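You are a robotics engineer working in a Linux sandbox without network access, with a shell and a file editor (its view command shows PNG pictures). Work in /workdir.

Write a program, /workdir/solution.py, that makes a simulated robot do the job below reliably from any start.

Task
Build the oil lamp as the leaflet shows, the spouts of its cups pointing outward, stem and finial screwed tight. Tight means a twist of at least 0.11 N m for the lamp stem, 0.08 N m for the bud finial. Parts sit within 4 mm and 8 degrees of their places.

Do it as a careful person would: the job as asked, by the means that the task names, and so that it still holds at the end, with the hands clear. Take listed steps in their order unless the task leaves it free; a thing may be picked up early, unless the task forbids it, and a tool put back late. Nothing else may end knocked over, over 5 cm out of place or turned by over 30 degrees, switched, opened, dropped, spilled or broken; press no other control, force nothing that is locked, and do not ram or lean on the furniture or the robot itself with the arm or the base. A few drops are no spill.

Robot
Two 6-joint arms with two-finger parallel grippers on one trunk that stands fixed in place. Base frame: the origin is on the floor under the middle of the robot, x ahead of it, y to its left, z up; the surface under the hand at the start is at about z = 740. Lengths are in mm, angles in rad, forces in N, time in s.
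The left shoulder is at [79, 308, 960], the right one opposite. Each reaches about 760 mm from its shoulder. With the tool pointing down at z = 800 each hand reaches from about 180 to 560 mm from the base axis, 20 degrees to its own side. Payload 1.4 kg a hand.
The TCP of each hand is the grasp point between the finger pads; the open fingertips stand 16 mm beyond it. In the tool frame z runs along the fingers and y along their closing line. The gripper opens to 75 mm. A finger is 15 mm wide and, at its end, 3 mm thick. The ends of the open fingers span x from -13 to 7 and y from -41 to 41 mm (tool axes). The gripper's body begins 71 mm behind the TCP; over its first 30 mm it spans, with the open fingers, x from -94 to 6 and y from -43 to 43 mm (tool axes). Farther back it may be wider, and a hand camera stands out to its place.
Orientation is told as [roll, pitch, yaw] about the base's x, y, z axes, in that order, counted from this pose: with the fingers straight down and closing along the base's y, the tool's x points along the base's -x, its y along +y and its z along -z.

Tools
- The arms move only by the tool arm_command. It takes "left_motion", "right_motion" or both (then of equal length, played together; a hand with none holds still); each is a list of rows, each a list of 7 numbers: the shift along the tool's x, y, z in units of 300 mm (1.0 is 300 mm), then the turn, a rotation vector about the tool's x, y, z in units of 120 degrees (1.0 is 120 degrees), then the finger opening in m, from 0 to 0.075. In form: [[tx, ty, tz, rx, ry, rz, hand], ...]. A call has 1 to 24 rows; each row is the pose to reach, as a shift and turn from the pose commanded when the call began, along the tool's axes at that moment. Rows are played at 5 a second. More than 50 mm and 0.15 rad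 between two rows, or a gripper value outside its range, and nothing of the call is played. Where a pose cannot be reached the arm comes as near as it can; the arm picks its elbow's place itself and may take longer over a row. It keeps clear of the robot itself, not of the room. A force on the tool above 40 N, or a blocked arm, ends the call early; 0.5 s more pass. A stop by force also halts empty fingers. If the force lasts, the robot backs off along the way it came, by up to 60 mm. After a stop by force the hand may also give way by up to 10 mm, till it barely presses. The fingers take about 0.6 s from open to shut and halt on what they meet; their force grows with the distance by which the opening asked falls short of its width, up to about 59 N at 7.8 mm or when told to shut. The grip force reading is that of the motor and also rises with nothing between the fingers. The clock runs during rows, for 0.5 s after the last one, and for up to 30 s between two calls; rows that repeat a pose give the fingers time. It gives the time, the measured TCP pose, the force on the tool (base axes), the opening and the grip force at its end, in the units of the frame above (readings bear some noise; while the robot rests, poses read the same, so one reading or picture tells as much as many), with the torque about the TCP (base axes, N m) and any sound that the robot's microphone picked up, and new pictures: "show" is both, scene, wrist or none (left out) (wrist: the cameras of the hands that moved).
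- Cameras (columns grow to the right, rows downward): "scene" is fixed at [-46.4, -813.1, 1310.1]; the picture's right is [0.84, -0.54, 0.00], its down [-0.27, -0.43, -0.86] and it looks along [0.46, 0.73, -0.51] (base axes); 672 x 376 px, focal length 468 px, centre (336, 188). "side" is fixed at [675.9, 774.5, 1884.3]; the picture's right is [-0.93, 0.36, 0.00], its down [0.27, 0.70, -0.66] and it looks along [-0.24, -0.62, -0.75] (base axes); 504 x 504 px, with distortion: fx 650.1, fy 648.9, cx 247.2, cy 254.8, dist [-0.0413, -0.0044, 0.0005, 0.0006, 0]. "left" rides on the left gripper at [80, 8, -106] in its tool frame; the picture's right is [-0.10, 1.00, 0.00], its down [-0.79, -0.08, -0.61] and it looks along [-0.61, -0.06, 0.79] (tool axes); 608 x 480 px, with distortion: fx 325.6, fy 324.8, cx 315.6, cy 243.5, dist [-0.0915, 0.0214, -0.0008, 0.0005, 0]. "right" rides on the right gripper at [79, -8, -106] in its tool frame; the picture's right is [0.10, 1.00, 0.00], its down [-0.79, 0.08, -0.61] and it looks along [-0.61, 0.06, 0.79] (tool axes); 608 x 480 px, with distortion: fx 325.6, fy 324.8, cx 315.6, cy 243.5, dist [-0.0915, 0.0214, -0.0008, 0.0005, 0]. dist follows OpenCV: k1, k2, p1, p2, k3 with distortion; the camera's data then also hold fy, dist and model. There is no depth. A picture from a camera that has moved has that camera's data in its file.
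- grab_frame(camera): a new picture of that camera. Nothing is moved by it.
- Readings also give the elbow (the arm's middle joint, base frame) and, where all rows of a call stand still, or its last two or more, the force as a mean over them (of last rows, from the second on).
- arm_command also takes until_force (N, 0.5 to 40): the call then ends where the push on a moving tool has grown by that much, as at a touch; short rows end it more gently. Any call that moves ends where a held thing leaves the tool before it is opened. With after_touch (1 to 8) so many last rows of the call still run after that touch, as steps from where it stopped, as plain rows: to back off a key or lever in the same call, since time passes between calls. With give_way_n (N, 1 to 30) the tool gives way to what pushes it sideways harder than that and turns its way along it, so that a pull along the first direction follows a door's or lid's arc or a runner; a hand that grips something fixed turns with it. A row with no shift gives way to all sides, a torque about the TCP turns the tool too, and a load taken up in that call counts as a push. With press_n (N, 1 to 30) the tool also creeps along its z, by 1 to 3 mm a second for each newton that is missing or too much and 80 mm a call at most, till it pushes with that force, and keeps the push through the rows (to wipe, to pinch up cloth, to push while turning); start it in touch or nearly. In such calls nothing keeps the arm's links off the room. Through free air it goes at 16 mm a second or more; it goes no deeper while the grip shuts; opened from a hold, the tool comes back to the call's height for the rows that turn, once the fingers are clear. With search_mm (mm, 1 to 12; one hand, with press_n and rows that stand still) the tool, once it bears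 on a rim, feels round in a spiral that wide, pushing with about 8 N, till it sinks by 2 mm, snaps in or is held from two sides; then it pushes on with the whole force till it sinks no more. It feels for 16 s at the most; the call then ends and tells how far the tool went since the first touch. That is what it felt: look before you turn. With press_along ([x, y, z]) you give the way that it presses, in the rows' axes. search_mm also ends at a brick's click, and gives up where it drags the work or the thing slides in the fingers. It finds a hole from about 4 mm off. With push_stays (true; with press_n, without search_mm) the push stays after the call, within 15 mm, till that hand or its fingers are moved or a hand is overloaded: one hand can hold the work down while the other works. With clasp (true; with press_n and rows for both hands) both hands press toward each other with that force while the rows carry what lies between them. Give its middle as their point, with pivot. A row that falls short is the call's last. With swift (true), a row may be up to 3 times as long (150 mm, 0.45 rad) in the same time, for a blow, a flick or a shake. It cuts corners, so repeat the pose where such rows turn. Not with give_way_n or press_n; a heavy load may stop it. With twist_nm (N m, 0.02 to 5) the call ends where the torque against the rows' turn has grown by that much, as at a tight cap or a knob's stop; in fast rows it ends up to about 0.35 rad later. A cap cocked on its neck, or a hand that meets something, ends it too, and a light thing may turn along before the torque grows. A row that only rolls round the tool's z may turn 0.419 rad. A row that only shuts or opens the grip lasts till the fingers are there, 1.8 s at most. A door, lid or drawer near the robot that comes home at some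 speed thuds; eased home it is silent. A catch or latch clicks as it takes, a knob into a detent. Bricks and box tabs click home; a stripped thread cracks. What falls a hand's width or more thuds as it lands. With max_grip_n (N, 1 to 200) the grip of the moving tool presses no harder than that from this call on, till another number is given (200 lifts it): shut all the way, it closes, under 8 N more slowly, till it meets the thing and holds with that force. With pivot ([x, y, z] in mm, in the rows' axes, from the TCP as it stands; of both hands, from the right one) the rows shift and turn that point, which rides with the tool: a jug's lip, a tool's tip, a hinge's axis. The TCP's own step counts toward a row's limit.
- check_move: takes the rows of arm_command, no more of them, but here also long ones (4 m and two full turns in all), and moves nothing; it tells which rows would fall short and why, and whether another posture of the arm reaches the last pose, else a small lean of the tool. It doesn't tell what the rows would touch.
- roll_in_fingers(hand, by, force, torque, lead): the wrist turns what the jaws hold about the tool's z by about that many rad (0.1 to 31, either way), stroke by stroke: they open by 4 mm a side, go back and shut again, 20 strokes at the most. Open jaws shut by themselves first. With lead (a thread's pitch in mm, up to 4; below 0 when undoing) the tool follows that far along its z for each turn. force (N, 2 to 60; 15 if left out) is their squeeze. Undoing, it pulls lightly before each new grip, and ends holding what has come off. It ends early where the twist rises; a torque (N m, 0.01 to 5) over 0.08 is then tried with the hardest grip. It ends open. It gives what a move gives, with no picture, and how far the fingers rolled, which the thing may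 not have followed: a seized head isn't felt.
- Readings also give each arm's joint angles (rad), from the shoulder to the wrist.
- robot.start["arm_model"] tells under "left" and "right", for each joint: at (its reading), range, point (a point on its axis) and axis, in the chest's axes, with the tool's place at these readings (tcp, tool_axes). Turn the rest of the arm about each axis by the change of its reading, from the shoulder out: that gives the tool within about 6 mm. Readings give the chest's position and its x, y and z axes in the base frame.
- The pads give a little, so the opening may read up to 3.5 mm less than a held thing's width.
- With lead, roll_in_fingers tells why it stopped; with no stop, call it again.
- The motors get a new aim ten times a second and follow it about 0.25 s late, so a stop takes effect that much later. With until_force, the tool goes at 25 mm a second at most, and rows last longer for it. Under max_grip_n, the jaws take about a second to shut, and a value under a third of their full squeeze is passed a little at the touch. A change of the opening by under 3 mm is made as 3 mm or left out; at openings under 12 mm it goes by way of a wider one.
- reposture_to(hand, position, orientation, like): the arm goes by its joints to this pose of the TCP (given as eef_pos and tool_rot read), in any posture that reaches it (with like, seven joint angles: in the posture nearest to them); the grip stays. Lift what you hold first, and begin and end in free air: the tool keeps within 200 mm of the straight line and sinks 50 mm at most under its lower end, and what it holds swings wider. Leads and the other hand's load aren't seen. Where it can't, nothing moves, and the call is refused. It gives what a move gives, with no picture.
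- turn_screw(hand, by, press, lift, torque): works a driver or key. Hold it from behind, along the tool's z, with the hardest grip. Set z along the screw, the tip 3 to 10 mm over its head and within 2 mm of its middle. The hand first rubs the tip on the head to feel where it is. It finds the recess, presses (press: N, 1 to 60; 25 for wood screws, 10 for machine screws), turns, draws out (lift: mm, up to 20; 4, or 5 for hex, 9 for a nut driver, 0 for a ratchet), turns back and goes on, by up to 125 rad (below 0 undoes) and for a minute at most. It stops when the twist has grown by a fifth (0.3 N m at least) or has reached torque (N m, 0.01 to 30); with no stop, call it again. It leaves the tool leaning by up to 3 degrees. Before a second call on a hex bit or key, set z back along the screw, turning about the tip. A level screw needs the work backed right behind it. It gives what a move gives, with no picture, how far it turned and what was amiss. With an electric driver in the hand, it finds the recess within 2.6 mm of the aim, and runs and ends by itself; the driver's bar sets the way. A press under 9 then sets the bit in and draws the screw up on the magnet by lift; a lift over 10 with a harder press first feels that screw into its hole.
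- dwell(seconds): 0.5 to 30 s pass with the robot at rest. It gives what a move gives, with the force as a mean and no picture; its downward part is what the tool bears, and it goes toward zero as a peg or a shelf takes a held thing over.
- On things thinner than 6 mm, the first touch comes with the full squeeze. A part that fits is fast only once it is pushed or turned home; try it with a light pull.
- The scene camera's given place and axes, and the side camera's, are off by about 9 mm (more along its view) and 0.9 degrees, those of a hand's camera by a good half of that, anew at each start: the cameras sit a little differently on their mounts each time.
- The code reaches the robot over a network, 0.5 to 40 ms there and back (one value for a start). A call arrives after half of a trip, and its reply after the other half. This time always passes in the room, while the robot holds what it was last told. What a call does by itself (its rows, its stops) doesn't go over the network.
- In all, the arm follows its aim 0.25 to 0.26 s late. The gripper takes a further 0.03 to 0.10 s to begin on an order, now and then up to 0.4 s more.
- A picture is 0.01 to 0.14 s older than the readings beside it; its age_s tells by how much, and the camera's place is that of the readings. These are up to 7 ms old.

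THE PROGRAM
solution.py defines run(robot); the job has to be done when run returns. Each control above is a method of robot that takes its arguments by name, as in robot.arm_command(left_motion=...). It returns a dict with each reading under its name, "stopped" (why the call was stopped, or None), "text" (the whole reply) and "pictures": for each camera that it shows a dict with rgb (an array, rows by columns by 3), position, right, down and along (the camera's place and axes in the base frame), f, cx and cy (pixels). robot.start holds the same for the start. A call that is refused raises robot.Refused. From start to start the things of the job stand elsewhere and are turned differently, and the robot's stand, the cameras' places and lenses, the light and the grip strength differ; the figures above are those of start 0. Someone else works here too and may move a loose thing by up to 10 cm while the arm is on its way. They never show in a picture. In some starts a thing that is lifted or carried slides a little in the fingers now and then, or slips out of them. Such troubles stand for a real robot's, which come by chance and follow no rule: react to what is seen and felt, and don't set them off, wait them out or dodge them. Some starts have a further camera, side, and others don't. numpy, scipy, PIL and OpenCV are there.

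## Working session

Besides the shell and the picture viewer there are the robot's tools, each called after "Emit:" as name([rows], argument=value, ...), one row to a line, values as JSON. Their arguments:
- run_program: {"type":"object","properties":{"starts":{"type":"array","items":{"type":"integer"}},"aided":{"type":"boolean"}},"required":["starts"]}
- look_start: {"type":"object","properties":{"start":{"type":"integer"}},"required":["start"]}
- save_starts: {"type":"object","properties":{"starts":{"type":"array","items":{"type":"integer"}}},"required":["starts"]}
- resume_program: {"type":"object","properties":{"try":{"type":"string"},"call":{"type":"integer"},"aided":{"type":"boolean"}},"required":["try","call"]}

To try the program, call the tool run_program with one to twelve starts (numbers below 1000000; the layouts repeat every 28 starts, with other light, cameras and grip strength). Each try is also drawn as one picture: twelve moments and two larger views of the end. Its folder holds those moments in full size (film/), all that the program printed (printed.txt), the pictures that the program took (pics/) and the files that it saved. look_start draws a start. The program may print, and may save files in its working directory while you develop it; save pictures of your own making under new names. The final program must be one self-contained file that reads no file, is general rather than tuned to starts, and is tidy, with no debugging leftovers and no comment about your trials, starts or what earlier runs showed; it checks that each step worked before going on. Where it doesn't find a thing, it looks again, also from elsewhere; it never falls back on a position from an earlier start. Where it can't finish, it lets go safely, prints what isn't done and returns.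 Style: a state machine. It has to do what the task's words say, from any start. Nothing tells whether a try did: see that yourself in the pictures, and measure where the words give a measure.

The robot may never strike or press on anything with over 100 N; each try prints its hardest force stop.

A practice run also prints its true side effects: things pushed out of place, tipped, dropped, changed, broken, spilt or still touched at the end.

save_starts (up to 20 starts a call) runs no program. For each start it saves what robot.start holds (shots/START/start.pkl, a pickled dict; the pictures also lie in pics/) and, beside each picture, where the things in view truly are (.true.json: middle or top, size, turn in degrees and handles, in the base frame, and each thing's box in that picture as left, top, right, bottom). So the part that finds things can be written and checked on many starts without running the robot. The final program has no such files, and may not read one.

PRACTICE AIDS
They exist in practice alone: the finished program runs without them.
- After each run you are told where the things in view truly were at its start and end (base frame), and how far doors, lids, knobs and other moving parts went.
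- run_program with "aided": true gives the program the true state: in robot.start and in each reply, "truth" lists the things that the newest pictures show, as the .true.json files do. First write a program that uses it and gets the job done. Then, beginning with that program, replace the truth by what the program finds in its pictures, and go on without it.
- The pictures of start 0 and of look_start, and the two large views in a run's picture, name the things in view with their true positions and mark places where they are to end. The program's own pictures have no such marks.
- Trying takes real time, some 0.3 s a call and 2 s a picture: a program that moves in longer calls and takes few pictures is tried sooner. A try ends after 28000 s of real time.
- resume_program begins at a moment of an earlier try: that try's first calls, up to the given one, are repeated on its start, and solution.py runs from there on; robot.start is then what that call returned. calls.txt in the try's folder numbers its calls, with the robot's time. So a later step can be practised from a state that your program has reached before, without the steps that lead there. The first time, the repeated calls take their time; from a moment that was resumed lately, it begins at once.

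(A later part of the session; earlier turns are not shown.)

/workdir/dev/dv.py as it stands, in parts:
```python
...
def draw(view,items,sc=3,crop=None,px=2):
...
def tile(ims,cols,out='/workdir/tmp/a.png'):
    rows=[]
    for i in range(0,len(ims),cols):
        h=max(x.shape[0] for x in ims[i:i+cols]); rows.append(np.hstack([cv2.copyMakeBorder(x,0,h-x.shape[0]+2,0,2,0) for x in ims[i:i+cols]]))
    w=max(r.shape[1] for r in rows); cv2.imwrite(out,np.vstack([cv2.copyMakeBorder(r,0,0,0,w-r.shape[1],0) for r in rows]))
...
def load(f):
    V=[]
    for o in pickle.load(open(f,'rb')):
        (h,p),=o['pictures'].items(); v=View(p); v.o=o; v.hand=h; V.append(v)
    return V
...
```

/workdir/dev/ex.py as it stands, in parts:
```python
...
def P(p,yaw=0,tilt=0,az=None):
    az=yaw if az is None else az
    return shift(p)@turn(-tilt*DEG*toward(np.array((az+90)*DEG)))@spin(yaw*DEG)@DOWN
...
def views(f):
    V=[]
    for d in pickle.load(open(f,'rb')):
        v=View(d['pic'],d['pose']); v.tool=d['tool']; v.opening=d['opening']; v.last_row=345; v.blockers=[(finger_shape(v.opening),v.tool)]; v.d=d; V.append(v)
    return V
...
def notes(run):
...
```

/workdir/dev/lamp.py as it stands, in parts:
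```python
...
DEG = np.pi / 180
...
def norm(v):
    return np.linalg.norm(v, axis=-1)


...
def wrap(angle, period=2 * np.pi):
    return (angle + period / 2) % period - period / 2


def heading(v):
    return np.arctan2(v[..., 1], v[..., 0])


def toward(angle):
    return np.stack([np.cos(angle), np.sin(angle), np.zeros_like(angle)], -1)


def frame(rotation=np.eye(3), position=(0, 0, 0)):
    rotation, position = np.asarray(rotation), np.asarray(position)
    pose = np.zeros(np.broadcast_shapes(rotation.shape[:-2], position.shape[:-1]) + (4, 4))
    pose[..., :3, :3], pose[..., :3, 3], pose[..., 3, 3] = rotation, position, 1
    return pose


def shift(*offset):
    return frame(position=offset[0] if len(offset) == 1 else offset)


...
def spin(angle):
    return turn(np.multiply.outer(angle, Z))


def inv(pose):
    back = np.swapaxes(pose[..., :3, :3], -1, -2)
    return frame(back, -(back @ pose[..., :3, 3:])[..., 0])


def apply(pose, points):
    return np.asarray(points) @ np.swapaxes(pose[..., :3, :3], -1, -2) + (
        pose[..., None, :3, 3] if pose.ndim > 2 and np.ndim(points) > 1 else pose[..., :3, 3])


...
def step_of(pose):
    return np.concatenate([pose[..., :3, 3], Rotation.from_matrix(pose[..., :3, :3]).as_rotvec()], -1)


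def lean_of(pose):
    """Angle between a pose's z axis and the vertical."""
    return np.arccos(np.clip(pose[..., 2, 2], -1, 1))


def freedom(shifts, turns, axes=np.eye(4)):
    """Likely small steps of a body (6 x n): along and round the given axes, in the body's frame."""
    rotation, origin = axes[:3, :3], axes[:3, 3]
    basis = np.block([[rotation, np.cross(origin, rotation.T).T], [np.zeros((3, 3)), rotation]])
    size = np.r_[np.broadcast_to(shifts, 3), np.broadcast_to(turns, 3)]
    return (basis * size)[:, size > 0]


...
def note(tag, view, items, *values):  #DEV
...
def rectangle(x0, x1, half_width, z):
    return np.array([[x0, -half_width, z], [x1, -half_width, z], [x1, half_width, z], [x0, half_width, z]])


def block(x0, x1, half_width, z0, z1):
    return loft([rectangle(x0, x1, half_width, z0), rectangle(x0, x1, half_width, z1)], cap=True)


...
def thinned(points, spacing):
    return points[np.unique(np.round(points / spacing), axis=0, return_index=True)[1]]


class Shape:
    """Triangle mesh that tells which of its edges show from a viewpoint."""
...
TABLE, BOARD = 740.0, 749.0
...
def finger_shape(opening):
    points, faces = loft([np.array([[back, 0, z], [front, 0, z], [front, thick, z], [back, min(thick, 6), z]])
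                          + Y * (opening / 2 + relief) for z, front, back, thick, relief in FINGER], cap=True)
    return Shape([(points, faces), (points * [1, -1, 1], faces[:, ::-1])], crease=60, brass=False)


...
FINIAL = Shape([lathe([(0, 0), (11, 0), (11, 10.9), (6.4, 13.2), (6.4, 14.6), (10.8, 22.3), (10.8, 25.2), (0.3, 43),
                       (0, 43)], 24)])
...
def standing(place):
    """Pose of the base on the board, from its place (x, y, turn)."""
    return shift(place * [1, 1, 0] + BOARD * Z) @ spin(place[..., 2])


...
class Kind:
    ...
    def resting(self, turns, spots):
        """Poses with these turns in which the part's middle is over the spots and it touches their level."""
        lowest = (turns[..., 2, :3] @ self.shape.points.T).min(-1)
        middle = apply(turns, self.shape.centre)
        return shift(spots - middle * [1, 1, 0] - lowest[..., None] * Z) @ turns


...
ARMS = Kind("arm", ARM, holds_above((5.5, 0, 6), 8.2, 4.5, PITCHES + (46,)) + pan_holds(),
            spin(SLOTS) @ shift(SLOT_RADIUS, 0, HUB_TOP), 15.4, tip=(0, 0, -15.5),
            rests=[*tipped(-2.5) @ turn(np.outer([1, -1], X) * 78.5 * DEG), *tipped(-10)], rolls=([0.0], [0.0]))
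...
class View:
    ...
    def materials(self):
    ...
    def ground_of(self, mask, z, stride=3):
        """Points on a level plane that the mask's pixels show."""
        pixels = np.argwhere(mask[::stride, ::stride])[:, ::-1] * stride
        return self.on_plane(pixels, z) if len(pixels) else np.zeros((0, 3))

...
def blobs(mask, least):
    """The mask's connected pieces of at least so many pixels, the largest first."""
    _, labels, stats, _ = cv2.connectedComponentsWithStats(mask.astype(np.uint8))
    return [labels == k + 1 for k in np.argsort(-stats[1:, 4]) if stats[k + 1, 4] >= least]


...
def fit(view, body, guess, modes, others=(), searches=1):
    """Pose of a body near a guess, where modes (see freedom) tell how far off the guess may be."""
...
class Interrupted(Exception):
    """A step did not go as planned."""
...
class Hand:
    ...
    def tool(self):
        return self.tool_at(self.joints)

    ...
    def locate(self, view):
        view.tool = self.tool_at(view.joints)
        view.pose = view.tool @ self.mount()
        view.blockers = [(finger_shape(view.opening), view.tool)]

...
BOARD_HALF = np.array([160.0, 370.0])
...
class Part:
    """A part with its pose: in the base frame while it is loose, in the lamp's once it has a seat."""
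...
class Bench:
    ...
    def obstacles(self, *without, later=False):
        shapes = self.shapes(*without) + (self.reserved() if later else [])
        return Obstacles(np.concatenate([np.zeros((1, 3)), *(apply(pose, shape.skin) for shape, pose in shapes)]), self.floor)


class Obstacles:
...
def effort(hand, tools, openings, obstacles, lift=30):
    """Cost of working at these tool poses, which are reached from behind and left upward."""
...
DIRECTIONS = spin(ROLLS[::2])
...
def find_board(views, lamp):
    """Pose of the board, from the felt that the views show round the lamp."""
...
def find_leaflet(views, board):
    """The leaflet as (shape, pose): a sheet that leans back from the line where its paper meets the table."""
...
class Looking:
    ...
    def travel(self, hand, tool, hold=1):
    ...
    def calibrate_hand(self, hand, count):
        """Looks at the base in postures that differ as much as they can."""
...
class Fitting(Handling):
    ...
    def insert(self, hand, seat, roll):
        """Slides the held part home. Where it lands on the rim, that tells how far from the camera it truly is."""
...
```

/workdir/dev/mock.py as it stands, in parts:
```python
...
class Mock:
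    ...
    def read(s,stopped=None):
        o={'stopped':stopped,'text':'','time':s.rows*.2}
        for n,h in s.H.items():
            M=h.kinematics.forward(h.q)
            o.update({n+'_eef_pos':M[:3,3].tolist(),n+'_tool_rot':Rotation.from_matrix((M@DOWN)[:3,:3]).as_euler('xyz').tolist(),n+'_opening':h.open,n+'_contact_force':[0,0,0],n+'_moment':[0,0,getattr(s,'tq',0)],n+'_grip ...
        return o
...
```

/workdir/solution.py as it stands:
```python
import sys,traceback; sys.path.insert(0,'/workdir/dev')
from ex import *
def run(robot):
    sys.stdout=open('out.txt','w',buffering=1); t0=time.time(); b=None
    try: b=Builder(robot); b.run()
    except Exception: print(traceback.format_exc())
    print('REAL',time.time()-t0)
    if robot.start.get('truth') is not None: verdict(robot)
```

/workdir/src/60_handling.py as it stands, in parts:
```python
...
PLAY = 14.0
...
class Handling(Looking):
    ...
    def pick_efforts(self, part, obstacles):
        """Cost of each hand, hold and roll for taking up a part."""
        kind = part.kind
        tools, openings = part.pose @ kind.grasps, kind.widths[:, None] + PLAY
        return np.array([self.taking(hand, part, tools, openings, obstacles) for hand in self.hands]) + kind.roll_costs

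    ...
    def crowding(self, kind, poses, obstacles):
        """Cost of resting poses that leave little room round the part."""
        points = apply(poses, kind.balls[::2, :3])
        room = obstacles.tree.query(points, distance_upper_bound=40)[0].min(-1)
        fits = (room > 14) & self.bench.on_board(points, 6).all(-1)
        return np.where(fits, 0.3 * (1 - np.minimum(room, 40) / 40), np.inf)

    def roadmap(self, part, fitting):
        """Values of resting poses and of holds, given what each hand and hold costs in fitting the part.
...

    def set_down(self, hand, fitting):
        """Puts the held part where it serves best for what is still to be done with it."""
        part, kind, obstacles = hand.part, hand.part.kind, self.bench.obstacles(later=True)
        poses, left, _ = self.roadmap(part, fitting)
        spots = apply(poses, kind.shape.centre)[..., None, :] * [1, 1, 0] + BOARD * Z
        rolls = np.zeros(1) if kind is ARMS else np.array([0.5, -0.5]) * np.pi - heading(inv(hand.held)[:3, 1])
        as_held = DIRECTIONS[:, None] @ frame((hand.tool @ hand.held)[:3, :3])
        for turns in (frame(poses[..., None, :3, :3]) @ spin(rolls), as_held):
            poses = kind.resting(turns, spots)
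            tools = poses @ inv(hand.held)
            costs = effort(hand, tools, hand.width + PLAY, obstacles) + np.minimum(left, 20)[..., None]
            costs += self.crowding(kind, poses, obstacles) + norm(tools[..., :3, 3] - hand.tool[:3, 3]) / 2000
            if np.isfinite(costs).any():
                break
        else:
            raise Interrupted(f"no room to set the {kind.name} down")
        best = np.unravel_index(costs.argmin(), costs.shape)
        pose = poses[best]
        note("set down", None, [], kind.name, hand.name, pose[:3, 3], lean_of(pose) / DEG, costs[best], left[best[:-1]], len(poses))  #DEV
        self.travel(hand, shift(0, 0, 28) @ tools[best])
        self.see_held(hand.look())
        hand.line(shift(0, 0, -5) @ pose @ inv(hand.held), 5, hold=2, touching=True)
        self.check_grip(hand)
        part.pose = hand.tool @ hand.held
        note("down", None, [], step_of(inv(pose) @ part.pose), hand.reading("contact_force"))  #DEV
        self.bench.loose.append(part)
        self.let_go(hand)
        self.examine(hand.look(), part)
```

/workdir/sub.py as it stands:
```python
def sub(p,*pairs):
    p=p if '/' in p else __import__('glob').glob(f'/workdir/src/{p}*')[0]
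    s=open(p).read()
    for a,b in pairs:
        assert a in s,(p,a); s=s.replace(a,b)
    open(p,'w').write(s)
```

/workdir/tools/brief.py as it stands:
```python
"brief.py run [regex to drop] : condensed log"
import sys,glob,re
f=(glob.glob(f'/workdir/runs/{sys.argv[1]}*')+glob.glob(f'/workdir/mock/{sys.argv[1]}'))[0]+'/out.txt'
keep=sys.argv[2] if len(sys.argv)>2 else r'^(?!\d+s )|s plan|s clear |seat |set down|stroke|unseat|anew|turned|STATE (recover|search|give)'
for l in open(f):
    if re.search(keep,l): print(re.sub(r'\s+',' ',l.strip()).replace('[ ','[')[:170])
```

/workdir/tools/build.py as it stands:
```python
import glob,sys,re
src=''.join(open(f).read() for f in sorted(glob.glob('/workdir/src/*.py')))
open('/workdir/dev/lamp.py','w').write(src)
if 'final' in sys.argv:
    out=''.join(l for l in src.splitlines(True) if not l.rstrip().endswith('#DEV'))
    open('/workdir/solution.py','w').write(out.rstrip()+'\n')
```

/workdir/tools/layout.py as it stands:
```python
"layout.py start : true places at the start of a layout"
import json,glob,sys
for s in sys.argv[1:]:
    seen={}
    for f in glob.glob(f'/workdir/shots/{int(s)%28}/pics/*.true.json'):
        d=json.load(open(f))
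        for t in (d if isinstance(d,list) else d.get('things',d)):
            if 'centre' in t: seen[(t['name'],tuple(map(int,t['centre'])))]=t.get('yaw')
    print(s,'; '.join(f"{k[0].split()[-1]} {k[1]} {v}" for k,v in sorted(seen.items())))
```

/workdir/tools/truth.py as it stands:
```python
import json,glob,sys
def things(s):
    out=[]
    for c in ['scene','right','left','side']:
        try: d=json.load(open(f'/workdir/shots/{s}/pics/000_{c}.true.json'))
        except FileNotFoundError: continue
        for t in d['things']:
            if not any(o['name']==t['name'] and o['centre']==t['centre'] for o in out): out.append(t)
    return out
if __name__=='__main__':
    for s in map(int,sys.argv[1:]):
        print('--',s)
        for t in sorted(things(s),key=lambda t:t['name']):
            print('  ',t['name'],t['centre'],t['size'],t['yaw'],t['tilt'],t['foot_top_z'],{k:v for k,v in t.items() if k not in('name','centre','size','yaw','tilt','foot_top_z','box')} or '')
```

View /workdir/tmp/a.png

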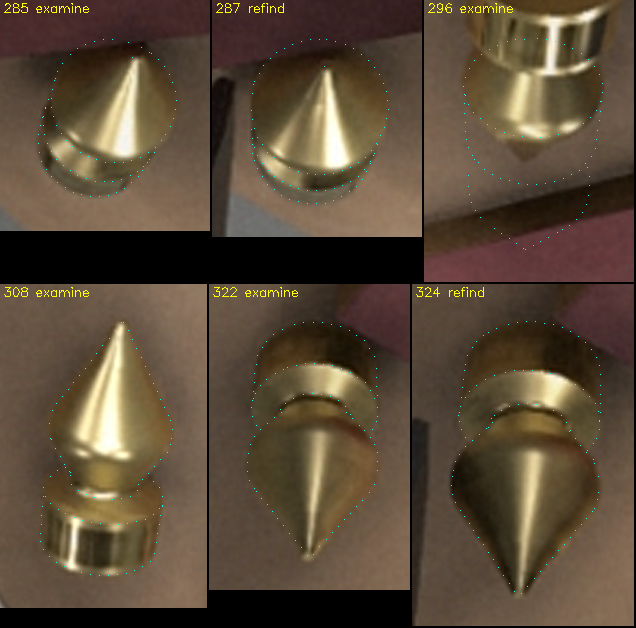

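```bash
cd /workdir; cat > tmp/t5.py <<'E'
import sys; sys.path.insert(0,'/workdir/dev')
from ex import *
import lamp
V=notes('036_start33')
ims=[]
for i,off in((287,[1.32,6.29,-10.19]),(324,[1.83,-1.87,-6.75])):
    v=V[i](); M=v.d['items'][0][1]
    print(i,'part',M[:3,3],M[:3,2],'tool',v.tool[:3,3],'z',v.tool[:3,2],'y',v.tool[:3,1],'open',v.opening)
    T=v.tool@shift(0,0,18); P=apply(T,finger_shape(v.opening).points); k=np.argsort(P[:,2])[:6]; print(P[k])
    felt=v.ground_of(v.materials.felt,BOARD); print('felt y min',np.percentile(felt[:,1],[0.1,1]),'x min',np.percentile(felt[:,0],[0.1,1]))
    ims.append(draw(v,[(FINIAL,M)],1.2))
tile(ims,2)
E
python tmp/t5.py
```

```text
287 part [ 367.49 -513.34  750.34] [0.46 0.89 0.08] tool [ 390.65 -477.42  771.43] z [-0.22 -0.55 -0.8 ] y [ 0.89 -0.45  0.06] open 36.0
[[ 367.1  -482.51  739.1 ]
 [ 369.57 -483.75  739.27]
 [ 401.73 -499.78  741.5 ]
 [ 404.2  -501.02  741.67]
 [ 362.93 -490.    745.36]
 [ 365.4  -491.24  745.54]]
felt y min [-479.37 -477.2 ] x min [350.06 352.29]
324 part [ 354.63 -497.52  739.62] [-0.    0.02  1.  ] tool [ 354.46 -489.6   775.75] z [ 0.14 -0.26 -0.96] y [ 0.87  0.5  -0.01] open 36.0
[[ 374.06 -482.85  741.16]
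 [ 371.66 -484.24  741.19]
 [ 340.49 -502.24  741.64]
 [ 338.09 -503.63  741.67]
 [ 379.17 -491.63  744.26]
 [ 376.78 -493.02  744.3 ]]
felt y min [-480.49 -478.75] x min [346.89 347.83]
```

View /workdir/tmp/a.png

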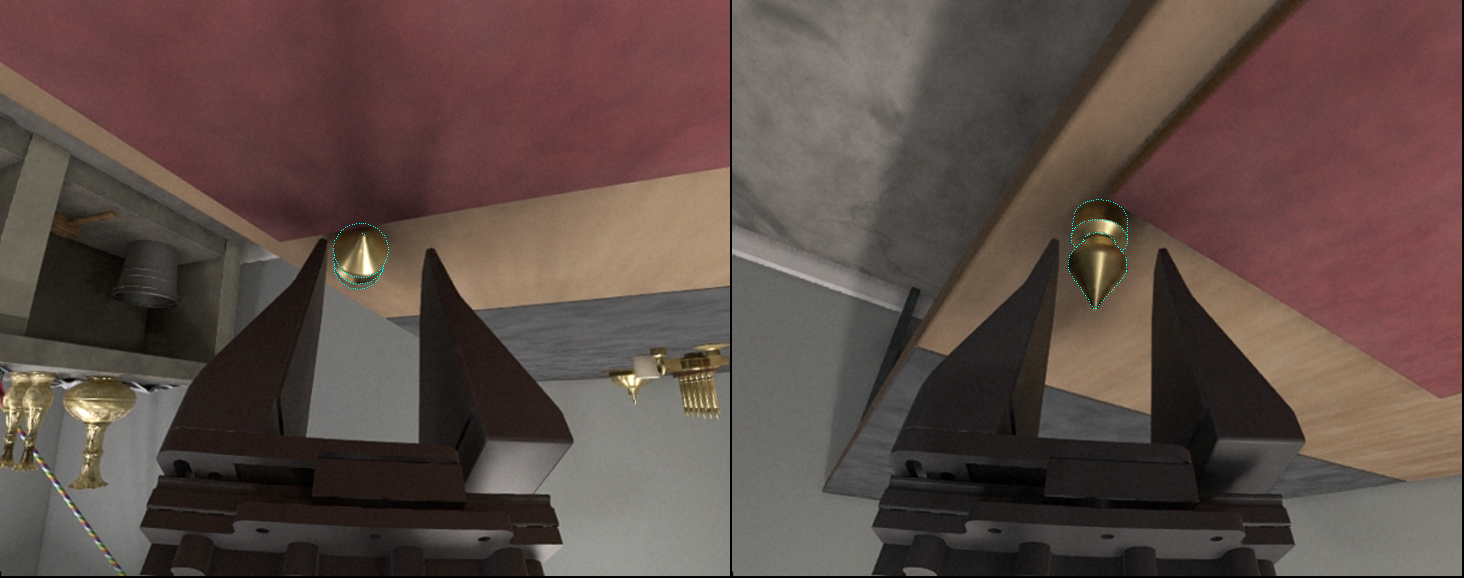

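```bash
cd /workdir; cat src/20_mesh.py; cat > tmp/t6.py <<'E'
import sys; sys.path.insert(0,'/workdir/dev')
from ex import *
import lamp
SLAB=Shape([block(-160,160,370,-9,0)],brass=False)
for run,B in(('036_start33',shift(511,-110,749)),('036_start55',shift(364,49,749)),('036_start29',shift(454,50,749)),('036_start47',shift(434,-363,749)@spin(-45*DEG))):
  V=notes(run)
  for i,f in enumerate(V):
    d=f.__defaults__[0]
    if d['tag']=='examine':
        M=d['items'][0][1]; l=abs(apply(inv(B),M[:3,3]))[:2]-BOARD_HALF
        if l.max()>-45:
            v=f(); t=time.time(); g=fit(v,SLAB,B,freedom([5,5,0],0),[(getattr(lamp,d['items'][0][0]),M)],2)
            print(run,i,l,f'{g.score:.2f}',g.count,step_of(inv(B)@g.pose)[:2],f'{time.time()-t:.2f}')
E
python tmp/t6.py
```

```text
# ---------------------------------------------------------------------------------------------
# Meshes
# ---------------------------------------------------------------------------------------------

def loft(rings, cap=False):
    """Skin over rings of points that run counter-clockwise as seen from the last ring."""
    rings = np.asarray(rings, float)
    count, size = rings.shape[:2]
    i, j = np.mgrid[:count - 1, :size]
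    a, b = i * size + j, i * size + (j + 1) % size
    faces = [np.stack(corners, -1).reshape(-1, 3) for corners in ((a, b, b + size), (a, b + size, a + size))]
    if cap:
        k = np.arange(1, size - 1)
        faces += [np.c_[0 * k, k + 1, k], np.c_[0 * k, k, k + 1] + (count - 1) * size]
    return rings.reshape(-1, 3), np.concatenate(faces)


def lathe(profile, sides=32, at=(0, 0, 0)):
    """Turned body from a profile of (radius, height)."""
    around = toward(np.arange(sides) * 2 * np.pi / sides)
    return loft([max(r, 0.01) * around + z * Z + at for r, z in profile])


def rectangle(x0, x1, half_width, z):
    return np.array([[x0, -half_width, z], [x1, -half_width, z], [x1, half_width, z], [x0, half_width, z]])


def block(x0, x1, half_width, z0, z1):
    return loft([rectangle(x0, x1, half_width, z0), rectangle(x0, x1, half_width, z1)], cap=True)


def ribbon(path, thickness, width):
    """Bar of rectangular section along a path in the xz plane."""
    path = np.insert(np.asarray(path, float), 1, 0, axis=1)
    across = np.cross(unit(np.gradient(path, axis=0)), Y) * np.reshape(thickness, (-1, 1)) / 2
    side = Y * width / 2
    return loft(np.stack([path - across - side, path - across + side,
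                          path + across + side, path + across - side], 1), cap=True)


def thinned(points, spacing):
    return points[np.unique(np.round(points / spacing), axis=0, return_index=True)[1]]


class Shape:
    """Triangle mesh that tells which of its edges show from a viewpoint."""

    def __init__(self, meshes, lines=(), crease=55, brass=True):
        starts = np.cumsum([0] + [len(points) for points, _ in meshes])
        self.points = np.concatenate([points for points, _ in meshes])
        self.faces = np.concatenate([faces + start for (_, faces), start in zip(meshes, starts)])
        self.lines = np.array(lines, float).reshape(-1, 2, 3)
        self.brass = brass
        self.centre = (self.points.min(0) + self.points.max(0)) / 2
        self.radius = norm(self.points - self.centre).max()
        corners = self.points[self.faces]
        self.normals = unit(np.cross(corners[:, 1] - corners[:, 0], corners[:, 2] - corners[:, 0]))
        self.levels = (self.normals * corners[:, 0]).sum(1)
        edges = np.sort(np.stack([self.faces, np.roll(self.faces, -1, 1)], -1).reshape(-1, 2), 1)
        order = np.lexsort(edges.T)
        shared = np.flatnonzero((np.diff(edges[order], axis=0) == 0).all(1))
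        sides = np.c_[order[shared], order[shared + 1]] // 3
        bend = np.prod(self.normals[sides], axis=1).sum(1)
        bent = bend < 0.9999
        self.edges, self.sides = edges[order[shared[bent]]], sides[bent]
        self.sharp = bend[bent] < np.cos(crease * DEG)

    def scatter(self, spacing):
        """Points about that far apart all over the surface."""
        corners = self.points[self.faces]
        area = norm(np.cross(corners[:, 1] - corners[:, 0], corners[:, 2] - corners[:, 0]))
        faces = RNG.choice(len(area), int(4 * area.sum() / spacing ** 2), p=area / area.sum())
        points = np.r_[self.points, (RNG.dirichlet([1, 1, 1], len(faces))[..., None] * corners[faces]).sum(1)]
        return thinned(points, spacing)

    def skin(self):
        return self.scatter(4 if self.radius < 150 else 10)

    def fine_skin(self):
        return self.scatter(2)

    def outline(self, eye, spacing):
        """Points on silhouettes and creases, the edges' directions, and silhouettes' outward normals."""
        a, b = (self.normals @ eye > self.levels)[self.sides].T
        shown = np.flatnonzero((a != b) | (a & self.sharp))
        ends = np.concatenate([self.points[self.edges[shown]], self.lines])
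        outward = np.concatenate([self.normals[self.sides[shown]].sum(1) * (a != b)[shown, None],
                                  np.zeros((len(self.lines), 3))])
        along, ray = ends[:, 1] - ends[:, 0], ends.mean(1) - eye
        size = norm(np.cross(along, ray)) / (ray * ray).sum(1) / spacing
        total = np.cumsum(size)
        marks = np.arange(0.5, total[-1])
        i = np.searchsorted(total, marks)
        part = 1 - (total[i] - marks) / size[i]
        self.src = (np.r_[shown, -1 - np.arange(len(self.lines))][i], part)  #DEV
        return ends[i, 0] + along[i] * part[:, None], unit(along[i]), outward[i]

    def hides(self, eye, points, depth=0.35):
        """Which of the points lie behind the mesh."""
        hidden = norm(np.cross(unit(points - eye), self.centre - eye)) < self.radius
        if hidden.any():
            facing = self.normals @ eye > self.levels
            corners = (self.points[self.faces[facing]] - eye).astype(np.float32)
            rays = (points[hidden] - eye).astype(np.float32)
            hit = rays @ self.normals[facing].T.astype(np.float32) < (
                self.levels[facing] - self.normals[facing] @ eye - depth).astype(np.float32)
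            for i in range(3):
                hit &= rays @ np.cross(corners[:, i], corners[:, (i + 1) % 3]).T <= 0
            hidden[hidden] = hit.any(1)
        return hidden

036_start33 69 [-157.89  -35.2 ] 0.33 130 [-2.43  0.29] 0.02
036_start33 159 [ -29.36 -147.54] 0.37 28 [1.44 0.  ] 0.01
036_start33 160 [ -27.52 -149.4 ] 0.37 249 [-1.4   1.44] 0.03
036_start33 203 [-132.37  -34.06] 0.41 143 [0.13 1.09] 0.02
036_start33 223 [-112.55   24.07] 0.45 221 [0.1  1.39] 0.03
036_start33 255 [ -21.99 -207.91] 0.60 103 [-1.42  0.  ] 0.01
036_start33 274 [ -12.67 -361.53] 0.45 187 [3.51 0.  ] 0.02
036_start33 285 [-16.03  33.54] 0.67 98 [-2.02  0.48] 0.02
036_start33 296 [-12.12  37.74] 0.69 175 [2.98 3.37] 0.02
036_start33 308 [ 0.47 61.18] 0.35 59 [-3.21 -0.63] 0.01
036_start33 322 [-4.74 15.38] 0.43 107 [-3.15  1.42] 0.02
036_start55 45 [ -26.27 -334.33] 0.37 148 [-1.55 -0.  ] 0.02
036_start55 54 [-33.87 -51.81] 0.36 112 [-0.14 -0.25] 0.02
036_start55 108 [-159.15  -32.5 ] 0.52 132 [-1.93  1.63] 0.02
036_start55 126 [-136.64  -31.98] 0.33 122 [-3.96  2.09] 0.02
036_start55 141 [ -32.91 -128.75] 0.34 186 [-2.4   1.11] 0.02
036_start55 151 [-35.   -49.14] 0.53 172 [-1.67  1.79] 0.04
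036_start55 156 [-42.65 -43.01] 0.33 61 [-3.07  2.8 ] 0.01
036_start55 157 [-42.   -43.75] 0.22 212 [0.4 2.5] 0.03
036_start55 198 [-148.41   29.75] 0.36 247 [-0.04 -2.16] 0.03
036_start55 205 [-136.08   86.96] 0.36 213 [ 0.   -4.74] 0.02
036_start55 222 [-30.71 -96.6 ] 0.37 141 [-3.5   2.27] 0.02
036_start55 243 [ -41.31 -285.39] 0.36 112 [0.12 0.  ] 0.01
036_start29 88 [-154.64  -38.82] 0.27 116 [-2.39 -2.99] 0.02
036_start29 111 [ -21.98 -191.18] 0.28 290 [3.82 0.  ] 0.03
036_start29 201 [ -23.8  -162.39] 0.28 311 [ 0.32 -1.75] 0.04
036_start29 202 [ -23.91 -160.86] 0.24 281 [ 0.47 -1.12] 0.03
036_start29 269 [ -27.07 -161.49] 0.27 304 [-0.08 -2.43] 0.04
036_start29 270 [ -26.78 -160.08] 0.23 271 [-0.17 -2.23] 0.03
036_start29 435 [ -26.4  -160.48] 0.28 277 [ 0.59 -2.4 ] 0.03
036_start29 436 [ -27.31 -158.63] 0.26 271 [ 0.66 -1.45] 0.03
036_start29 607 [ -23.85 -160.49] 0.29 276 [ 0.69 -2.55] 0.04
036_start29 608 [ -24.73 -159.21] 0.27 276 [ 0.54 -2.2 ] 0.03
036_start29 674 [ -26.43 -160.62] 0.28 274 [ 0.65 -2.78] 0.04
036_start47 88 [ -42.02 -328.85] 0.28 117 [3.41 0.  ] 0.02
036_start47 92 [ -13.17 -219.58] 0.37 39 [1.72 0.  ] 0.01
036_start47 93 [ -17.37 -337.55] 0.43 257 [1.39 1.  ] 0.04
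036_start47 98 [ 21.65 -69.85] 0.52 115 [-0.63 -7.49] 0.02
```

```bash
cd /workdir; python - <<'E'
from sub import sub
sub('55',
('''    """Pose of the board, from the felt that the views show round the lamp."""
    felt = np.concatenate([view.ground_of(blob, BOARD) for view in views for blob in blobs(view.materials.felt, 3000)])
    felt = thinned(felt[norm(felt - lamp) < 520], 4)
    turns = spin(heading(lamp) + np.arange(-45, 45, 0.25) * DEG)
    widths = np.diff(np.percentile(turns[:, :3, 0] @ felt[::5].T, [0.5, 99.5], axis=1), axis=0)[0]
    axes = turns[widths.argmin()]
    low, high = np.percentile(apply(inv(axes), felt)[:, :2], [0.3, 99.7], axis=0)
    free = np.maximum(BOARD_HALF - (high - low) / 2 - 8, 0)
    middle = np.clip(apply(inv(axes), lamp)[:2], (low + high) / 2 - free, (low + high) / 2 + free)
    return axes @ shift(*middle, BOARD)
''','''    """Pose of the board, from the felt that the views show; the lamp's place refines it where the two agree."""
    foot = standing(lamp)[:3, 3]
    felt = np.concatenate([view.ground_of(blob, BOARD) for view in views for blob in blobs(view.materials.felt, 3000)])
    felt = thinned(felt[norm(felt - foot) < 520], 4)
    angles = heading(foot) + np.arange(-45, 45, 0.25) * DEG
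    angle = angles[np.diff(np.percentile(toward(angles) @ felt[::5].T, [0.5, 99.5], axis=1), axis=0).argmin()]
    askew = wrap(lamp[2] - angle, SLOTS[1])
    axes = spin(angle + askew * (abs(askew) < 3 * DEG))
    low, high = np.percentile(apply(inv(axes), felt)[:, :2], [0.3, 99.7], axis=0)
    free = np.maximum(BOARD_HALF - (high - low) / 2, 0) + 10
    middle = np.clip(apply(inv(axes), foot)[:2] - [10, 0], (low + high) / 2 - free, (low + high) / 2 + free)
    return axes @ shift(*middle, BOARD)
'''),
('''        for view in self.views:
            view.hand.locate(view)
        self.bench.board = find_board(self.views, standing(self.places[0])[:3, 3])
        self.bench.leaflet = find_leaflet(self.views, self.bench.board)
''','''        views = [view for view in self.views if view.hand.calibrated]
        for view in views:
            view.hand.locate(view)
        self.bench.board = find_board(views, self.places[0])
        self.bench.leaflet = find_leaflet(views, self.bench.board)
        note("board", None, [], step_of(self.bench.board), self.bench.leaflet and step_of(self.bench.leaflet[1]))  #DEV
'''),
('''            self.views.append(view)
        note("errors"''','''            self.views.append(view)
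        hand.calibrated = seen >= 4
        note("errors"'''),
('''        choices = [(hand, tool) for hand in self.hands
''','''        choices = [(hand, tool) for hand in self.hands if hand.calibrated
'''),
)
sub('40',("        self.synced = False\n        self.asked","        self.synced = self.calibrated = False\n        self.asked"))
sub('50',
("RACK_SEATS = [","""BOARD_EDGE = np.concatenate([np.linspace(a, b, 150) for a, b in zip(*(
    np.roll(rectangle(-BOARD_HALF[0] - 2, BOARD_HALF[0] + 2, BOARD_HALF[1] + 2, 0), k, 0) for k in (0, 1)))])
RACK_SEATS = ["""),
("""        return Obstacles(np.concatenate([np.zeros((1, 3)), *(apply(pose, shape.skin) for shape, pose in shapes)]), self.floor)
""","""        edge = np.zeros((1, 3)) if self.board is None else apply(self.board, BOARD_EDGE)
        return Obstacles(np.concatenate([edge, *(apply(pose, shape.skin) for shape, pose in shapes)]), self.floor)
"""),
("""    costs = np.where((slant < 0.45) & (tools[:, 2, 2] < -0.5), (slant / 0.2) ** 2, np.inf)
""","""    costs = np.where(hand.calibrated & (slant < 0.45) & (tools[:, 2, 2] < -0.5), (slant / 0.2) ** 2, np.inf)
"""))
sub('80',
("""            self.calibrate_hand(hand, 7)
""","""            self.calibrate_hand(hand, 7)
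        if not any(hand.calibrated for hand in self.hands):
            raise Interrupted("the base shows too badly to calibrate an arm on it")
"""),
("""        self.lost_at, change = None, step_of(inv(planned) @ part.pose @ grasp.pose)
        if part.kind is not grasp.part.kind or norm(change[:3]) > 16 or norm(change[3:]) > 12 * DEG:
""","""        tools = np.array([planned, part.pose @ grasp.pose])
        self.lost_at, change = None, step_of(inv(tools[0]) @ tools[1])
        before, now = effort(grasp.hand, tools, grasp.opening, self.bench.obstacles(part))
        moved = norm(change[:3]) > 16 or norm(change[3:]) > 12 * DEG
        if part.kind is not grasp.part.kind or moved or now > before + 2.5 and self.attempts < 6:
            note("replan", None, [], change, before, now)  #DEV
"""))
E
grep -n "obstacles.tree" src/*.py | cut -c1-160
```

```text
src/50_bench.py:138:    gaps = obstacles.tree.query(points, distance_upper_bound=14)[0]
src/50_bench.py:178:    __import__("pickle").dump((hand.name, hand.errors, ends, balls, obstacles.tree.data), open("noway.pkl", "wb"))  #DEV
src/60_handling.py:168:        room = obstacles.tree.query(spots + 12 * Z)[0] - size
src/60_handling.py:174:        room = obstacles.tree.query(points, distance_upper_bound=40)[0].min(-1)
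```

```bash
cd /workdir; python tools/build.py; (timeout 500 python dev/mock.py 19 > tmp/m19.txt 2>&1 &) ; timeout 500 python dev/mock.py 1,4 > tmp/m1.txt 2>&1; sleep 20; tail -5 tmp/m19.txt tmp/m1.txt | cut -c1-250; python tools/brief.py m_start19 | tail -50
```

```text
62s seat arm right 1 0.90 0.00 4.87
65s plan arm [697.05 -149.18 778.18] right False 0.00 5.24 0.35 2.50 0.00
67s set down arm right [469.7 -158.2 765.3] 10.00 2.92 1.75 10
68s plan arm [469.47 -197.4 766.45] left True -54.00 1.66 0.00 2.50 0.00
68s stroke arm right 3.18 5.03 1.00
71s turned -60.00 [-0.15 0.08 0. ] -59.99 [-0.16 -0.23 0.03]
71s plan arm [469.47 -197.4 766.45] right True 0.00 0.56 0.00 0.44 0.00
72s seat arm right 2 1.53 0.00 0.29
74s plan collar [570.4 -62.35 757.24] right True 0.00 0.81 0.00 0.00 0.00
pick: the fingers missed the collar
74s STATE recover
80s plan collar [569.24 -60.33 756.68] right True 0.00 0.99 0.00 0.00 0.00
81s seat collar right 0 0.00 -135.00 19.90
85s plan stem [518.52 -119.28 760.25] right True 0.00 1.91 0.00 0.00 0.00
86s seat stem right 0 0.00 45.00 47.61
90s stroke stem right 3.00 0.42 1.00
101s plan cup [95.95 -528.79 762.88] right True 0.00 0.02 0.00 0.00 0.00
106s anew#151 cup 0.53 [96.17 -529.09 762.44] 0.20
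106s seat cup right 2 0.24 0.00 0.66
110s plan cup [239.54 -504.18 761.88] right True 0.00 0.03 0.00 0.00 0.00
111s seat cup right 4 0.50 0.00 0.45
117s plan cup [277.78 -307.34 762.79] right True 0.00 0.19 0.00 0.00 0.00
118s seat cup right 0 0.30 0.00 5.11
126s plan cup [224.31 -406.75 762.9 ] right True 0.00 0.59 0.00 0.00 0.00
127s seat cup right 3 0.24 0.00 9.72
131s plan cup [170.63 -662.85 757.08] right False 0.00 3.14 6.34 0.13 0.03
133s plan cup [176.48 -658.89 757.02] right False 0.00 3.14 2.14 0.13 0.03
134s set down cup right [159.47 -523.75 758.48] 61.95 0.26 0.13 54
136s plan cup [169.13 -532.96 766.35] right False 0.00 3.13 3.34 0.13 0.02
137s set down cup right [156.23 -530. 758.47] 61.79 0.16 0.13 54
139s plan cup [169.1 -533.13 766.08] right False 0.00 3.13 3.03 0.13 0.02
140s set down cup right [156.17 -529.91 758.45] 61.91 0.16 0.13 54
142s plan cup [169.33 -533.17 765.58] right False 0.00 3.14 2.62 0.13 0.02
143s set down cup right [156.1 -529.73 758.5 ] 62.08 0.22 0.13 54
145s plan cup [166.07 -538.78 765.43] right False 0.00 3.14 2.45 0.13 0.02
147s set down cup right [177.74 -523.3 758.47] 61.73 0.16 0.13 54
149s plan cup [174.21 -536.37 766.19] right True 0.00 2.66 2.01 0.13 0.00
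149s plan cup [170.35 -535.72 764.72] right True 0.00 1.77 0.00 0.13 0.00
150s seat cup right 1 1.40 0.00 15.20
158s plan dish [290.15 -615.95 761.06] right True 0.00 0.18 0.00 0.18 0.00
159s seat dish right 0 0.00 -15.00 10.10
163s plan finial [235.9 -690.07 760.4 ] right False 0.00 3.36 0.00 0.36 0.01
165s set down finial right [287.47 -620.33 760. ] 90.00 1.70 1.66 74
166s plan finial [268.78 -631.23 759.82] right True 0.00 1.70 0.00 0.36 0.00
166s seat finial right 0 0.00 45.00 48.07
169s stroke finial right 3.29 0.03 1.00
tighten: out of reach
176s STATE recover
The lamp is built.
REAL 183.71318340301514tail: option used in invalid context -- 5
```

```bash
cd /workdir; tail -n 4 tmp/m1.txt | cut -c1-250; python tools/brief.py m_start1 '^(?!\d+s )|s plan|s clear |set down|unseat|anew|turned|STATE (recover|search|give)|board|replan' | tail -n 60; python - <<'E'
import json,glob
for s in range(28):
    seen={}
    for f in glob.glob(f'/workdir/shots/{s}/pics/*.true.json'):
        d=json.load(open(f))
        for t in (d if isinstance(d,list) else d.get('things',d)):
            if 'centre' in t and t.get('tilt',0)>4 and any(w in t['name'] for w in('cup','collar','dish')): seen[(t['name'],tuple(map(int,t['centre'])))]=t.get('tilt')
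    if seen: print(s,seen)
E
```

```text
1,4 167s calls 425 pics 182 rows 2533 fitted 13 bumps 1 -2.2942194885160916 
22s board [464.81 49.54 749. ][0. 0. -0.3] [781.3 112.69 740. ][-2.24 23.93 10.54]
23s board [464.81 49.5 749. ][0. 0. -0.05] [781.86 110.17 740. ][-2.29 23.93 10.79]
23s board [464.81 49.5 749. ][0. 0. -0.05] [781.86 110.2 740. ][-2.29 23.93 10.79]
26s board [464.81 49.54 749. ][0. 0. -0.3] [781.37 112.35 740. ][-2.24 23.93 10.54]
27s board [464.81 49.5 749. ][0. 0. -0.05] [781.86 110.24 740. ][-2.29 23.93 10.79]
28s board [464.81 49.5 749. ][0. 0. -0.05] [781.87 110.27 740. ][-2.29 23.93 10.79]
29s board [464.81 49.54 749. ][0. 0. -0.3] [781.47 111.95 740. ][-2.24 23.93 10.54]
30s board [464.81 49.54 749. ][0. 0. -0.3] [781.47 111.94 740. ][-2.24 23.93 10.54]
31s board [464.81 49.5 749. ][0. 0. -0.05] [781.79 110.6 740. ][-2.29 23.93 10.79]
32s board [464.81 49.5 749. ][0. 0. -0.05] [781.79 110.61 740. ][-2.29 23.93 10.79]
35s clear finial [364.33 84.31 760.98] 0.00 inf 3.02
37s set down finial left [365.05 329.59 749. ] 0.00 1.22 0.97 63
41s turned 0.00 [-119.89 12.09 -0. ] -0.04 [-119.91 12.28 0.24]
41s plan arm [502.08 299.73 779.69] left True 0.00 0.18 0.00 0.18 0.00
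44s plan arm [502.4 341.12 779.46] left True 0.00 0.27 0.00 0.27 0.00
46s plan arm [502.46 257.84 779.31] left True 0.00 0.31 0.00 0.29 0.00
49s plan arm [502.54 216.05 779.17] left True -54.00 1.39 0.01 0.36 0.00
52s turned -60.00 [14.92 -1.59 0. ] -60.00 [14.41 -2.23 0.15]
52s plan arm [502.54 216.05 779.17] left True 0.00 0.29 0.01 0.24 0.00
MOCK drop arm
mount: the held thing left the tool
52s STATE recover
the arm has fallen
54s STATE search
56s plan arm [502.94 383.01 778.94] left True 0.00 0.42 0.01 0.24 0.00
60s plan arm [498.29 201.14 765.92] left True 0.00 3.35 0.85 0.60 0.00
66s plan collar [588.62 149.67 757.8 ] left True 0.00 0.64 0.00 0.00 0.00
71s plan stem [705.87 323.28 751.27] left False 0.00 3.34 7.71 0.01 0.05
73s set down stem left [525. 224.65 762.58] 92.70 2.65 2.15 67
MOCK bump -2.3 [525.39 247.44 761.96] stem
75s plan stem [524.87 269.08 760.04] left False 0.00 2.20 0.00 0.01 0.00
78s set down stem left [554.92 179.42 749. ] 0.00 0.13 0.01 67
78s plan stem [554.85 179.53 794.29] left True 0.00 0.01 0.00 0.01 0.00
92s plan cup [448.39 -242. 762.37] right True 0.00 0.11 0.00 0.00 0.00
97s plan cup [386.91 -344.98 753.37] right True 0.00 0.26 0.00 0.00 0.00
104s plan cup [378.82 -140.05 762.4 ] right True 0.00 0.64 0.00 0.00 0.00
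110s plan cup [589.72 -65.48 762.13] left True -36.00 1.30 0.02 0.00 0.00
turn: out of reach
112s STATE recover
120s plan cup [434.81 -62.45 762.11] left True 0.00 0.60 0.00 0.02 0.00
125s anew#199 cup 0.53 [435. -61.97 762.66] 0.18
133s plan cup [589.72 -65.48 762.13] right False 0.00 2.24 0.02 0.22 0.00
135s set down cup right [535.62 -134.18 749. ] 0.00 0.26 0.22 63
135s plan cup [534.86 -130.97 762.32] right True 0.00 0.65 0.00 0.22 0.00
142s plan dish [606.7 -264.15 760.67] right True 0.00 0.66 0.00 0.20 0.00
146s plan finial [365.05 329.28 770.93] left True 0.00 0.41 0.00 0.41 0.00
The lamp is built.
REAL 166.7154245376587
0 {('oil cup', (538, -293, 754)): 64}
2 {('locking collar', (580, 107, 756)): 18}
3 {('oil cup', (655, -85, 757)): 64, ('locking collar', (650, 152, 753)): 10, ('top dish', (484, -344, 755)): 11}
7 {('oil cup', (595, -176, 757)): 64, ('locking collar', (593, 129, 753)): 12}
9 {('oil cup', (566, -27, 753)): 61}
12 {('top dish', (598, -278, 755)): 12}
15 {('oil cup', (305, -346, 753)): 61, ('top dish', (635, -272, 758)): 20}
16 {('top dish', (630, -246, 760)): 25}
19 {('oil cup', (171, -662, 754)): 61}
20 {('oil cup', (203, -449, 753)): 61}
21 {('oil cup', (580, -352, 754)): 61}
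22 {('top dish', (423, -296, 754)): 10}
23 {('oil cup', (326, -348, 753)): 61}
25 {('top dish', (519, -485, 757)): 17}
26 {('oil cup', (704, -191, 756)): 62, ('oil cup', (686, -355, 758)): 28}
```

```bash
cd /workdir; python - <<'E'
from sub import sub
s=open('src/60_handling.py').read()
a=s.index('    def set_down(self'); b=s.index('        self.travel(hand, shift(0, 0, 28)')
new='''    def best_rest(self, hand, fitting):
        """The resting pose for the held part that serves best for what is still to be done with it."""
        part, kind, obstacles = hand.part, hand.part.kind, self.bench.obstacles(later=True)

        def bother(poses):
            tools = poses @ inv(hand.held)
            return (effort(hand, tools, hand.width + PLAY, obstacles) + self.crowding(kind, poses, obstacles)
                    + norm(tools[..., :3, 3] - hand.tool[:3, 3]) / 2000)

        poses, left, onward = self.roadmap(part, fitting)
        spots = apply(poses, kind.shape.centre)[..., None, :] * [1, 1, 0] + BOARD * Z
        rolls = np.zeros(1) if kind is ARMS else np.array([0.5, -0.5]) * np.pi - heading(inv(hand.held)[:3, 1])
        poses = kind.resting(frame(poses[..., None, :3, :3]) @ spin(rolls), spots)
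        costs = bother(poses) + np.minimum(left, 20)[..., None]
        choices = list(zip(costs.ravel(), poses.reshape(-1, 4, 4)))
        if costs.min(initial=np.inf) > 6:
            as_held = kind.resting(DIRECTIONS[:, None] @ frame((hand.tool @ hand.held)[:3, :3]), spots[:, 0, 0, 0])
            for poses, costs in zip(as_held, bother(as_held)):
                for k in np.argsort(costs)[:min(4, np.isfinite(costs).sum())]:
                    left = self.pick_efforts(Part(kind, poses[k]), obstacles) + np.minimum(fitting, onward)[..., None]
                    choices.append((costs[k] + min(left.min(), 20) + 2, poses[k]))
        cost, pose = min(choices, key=lambda choice: choice[0], default=(np.inf, None))
        if not np.isfinite(cost):
            raise Interrupted(f"no room to set the {kind.name} down")
        note("set down", None, [], kind.name, hand.name, pose[:3, 3], lean_of(pose) / DEG, cost, len(spots))  #DEV
        return pose

    def set_down(self, hand, fitting):
        part, pose = hand.part, self.best_rest(hand, fitting)
'''
s=s[:a]+new+s[b:]
s=s.replace("self.travel(hand, shift(0, 0, 28) @ tools[best])","self.travel(hand, shift(0, 0, 28) @ pose @ inv(hand.held))")
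open('src/60_handling.py','w').write(s)
E
python tools/build.py; (timeout 500 python dev/mock.py 19 > tmp/m19.txt 2>&1 &) ; timeout 500 python dev/mock.py 26 > tmp/m1.txt 2>&1; sleep 20; tail -n 2 tmp/m19.txt; tail -n 2 tmp/m1.txt | cut -c1-250; python tools/brief.py m_start19 'cup|^(?!\d+s )' | grep -v "#\|seat"; python tools/brief.py m_start26 'cup|^(?!\d+s )' | grep -v "#\|seat"
```

```text
19 195s calls 424 pics 189 rows 2534 fitted 14 bumps 0 0 
26 204s calls 448 pics 190 rows 2647 fitted 14 bumps 0 0 
41s clear cup [489.29 -471.54 762.4 ] 0.11 inf 2.11
43s set down cup right [242.59 -502.23 749. ] 0.00 0.13 41
pick: the fingers missed the collar
111s plan cup [95.95 -528.79 762.88] right True 0.00 0.02 0.00 0.00 0.00
121s plan cup [239.54 -504.18 761.88] right True 0.00 0.03 0.00 0.00 0.00
126s plan cup [277.78 -307.34 762.79] right True 0.00 0.19 0.00 0.00 0.00
134s plan cup [224.31 -406.75 762.9 ] right True 0.00 0.59 0.00 0.00 0.00
140s plan cup [170.63 -662.85 757.08] right False 0.00 3.14 6.34 0.13 0.03
142s plan cup [176.48 -658.89 757.02] right False 0.00 3.14 2.14 0.13 0.03
144s set down cup right [159.59 -542.48 758.48] 61.95 4.18 54
145s plan cup [169.07 -532.97 765.9 ] right True 0.00 2.22 1.22 0.13 0.00
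150s plan cup [172. -535.17 764.65] right True 0.00 1.94 0.17 0.13 0.00
tighten: out of reach
The lamp is built.
REAL 194.69811534881592
46s clear cup [374.84 40.87 763.01] 0.00 inf 2.05
47s set down cup left [418.98 -213.83 749. ] 0.00 0.18 47
112s plan cup [415.06 -389.9 753.33] right True 0.00 0.11 0.00 0.00 0.00
118s plan cup [415.06 -212.97 761.47] right True 0.00 0.22 0.00 0.00 0.00
123s plan cup [635.43 -99.01 762.07] right True 0.00 2.05 0.00 0.00 0.00
131s plan cup [685.35 -357.14 753.11] right False 0.00 2.77 0.02 0.00 0.00
132s set down cup right [597.68 -288.58 749. ] 0.00 0.80 61
134s plan cup [595.37 -292.06 761.84] right True -126.00 2.10 0.00 0.00 0.00
turn: out of reach
144s plan cup [595.37 -292.06 761.84] right True 0.00 0.58 0.00 0.02 0.00
150s plan cup [705.05 -188.93 760.23] right False 0.00 9.12 inf 1.00 0.73
153s plan cup [697.48 -192.19 758.45] right False 0.00 7.49 inf 1.00 0.59
157s plan cup [704.26 -193.16 754.82] right False 0.00 8.76 inf 1.00 0.63
162s set down cup right [425.61 -198.28 761.45] 61.94 3.32 61
169s plan cup [425.7 -212.39 763.28] right True 0.00 3.21 0.00 1.00 0.00
The lamp is built.
REAL 203.5658597946167
```

```bash
cd /workdir; cat solution.py
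```

```text
import sys,traceback; sys.path.insert(0,'/workdir/dev')
from ex import *
def run(robot):
    sys.stdout=open('out.txt','w',buffering=1); t0=time.time(); b=None
    try: b=Builder(robot); b.run()
    except Exception: print(traceback.format_exc())
    print('REAL',time.time()-t0)
    if robot.start.get('truth') is not None: verdict(robot)
```

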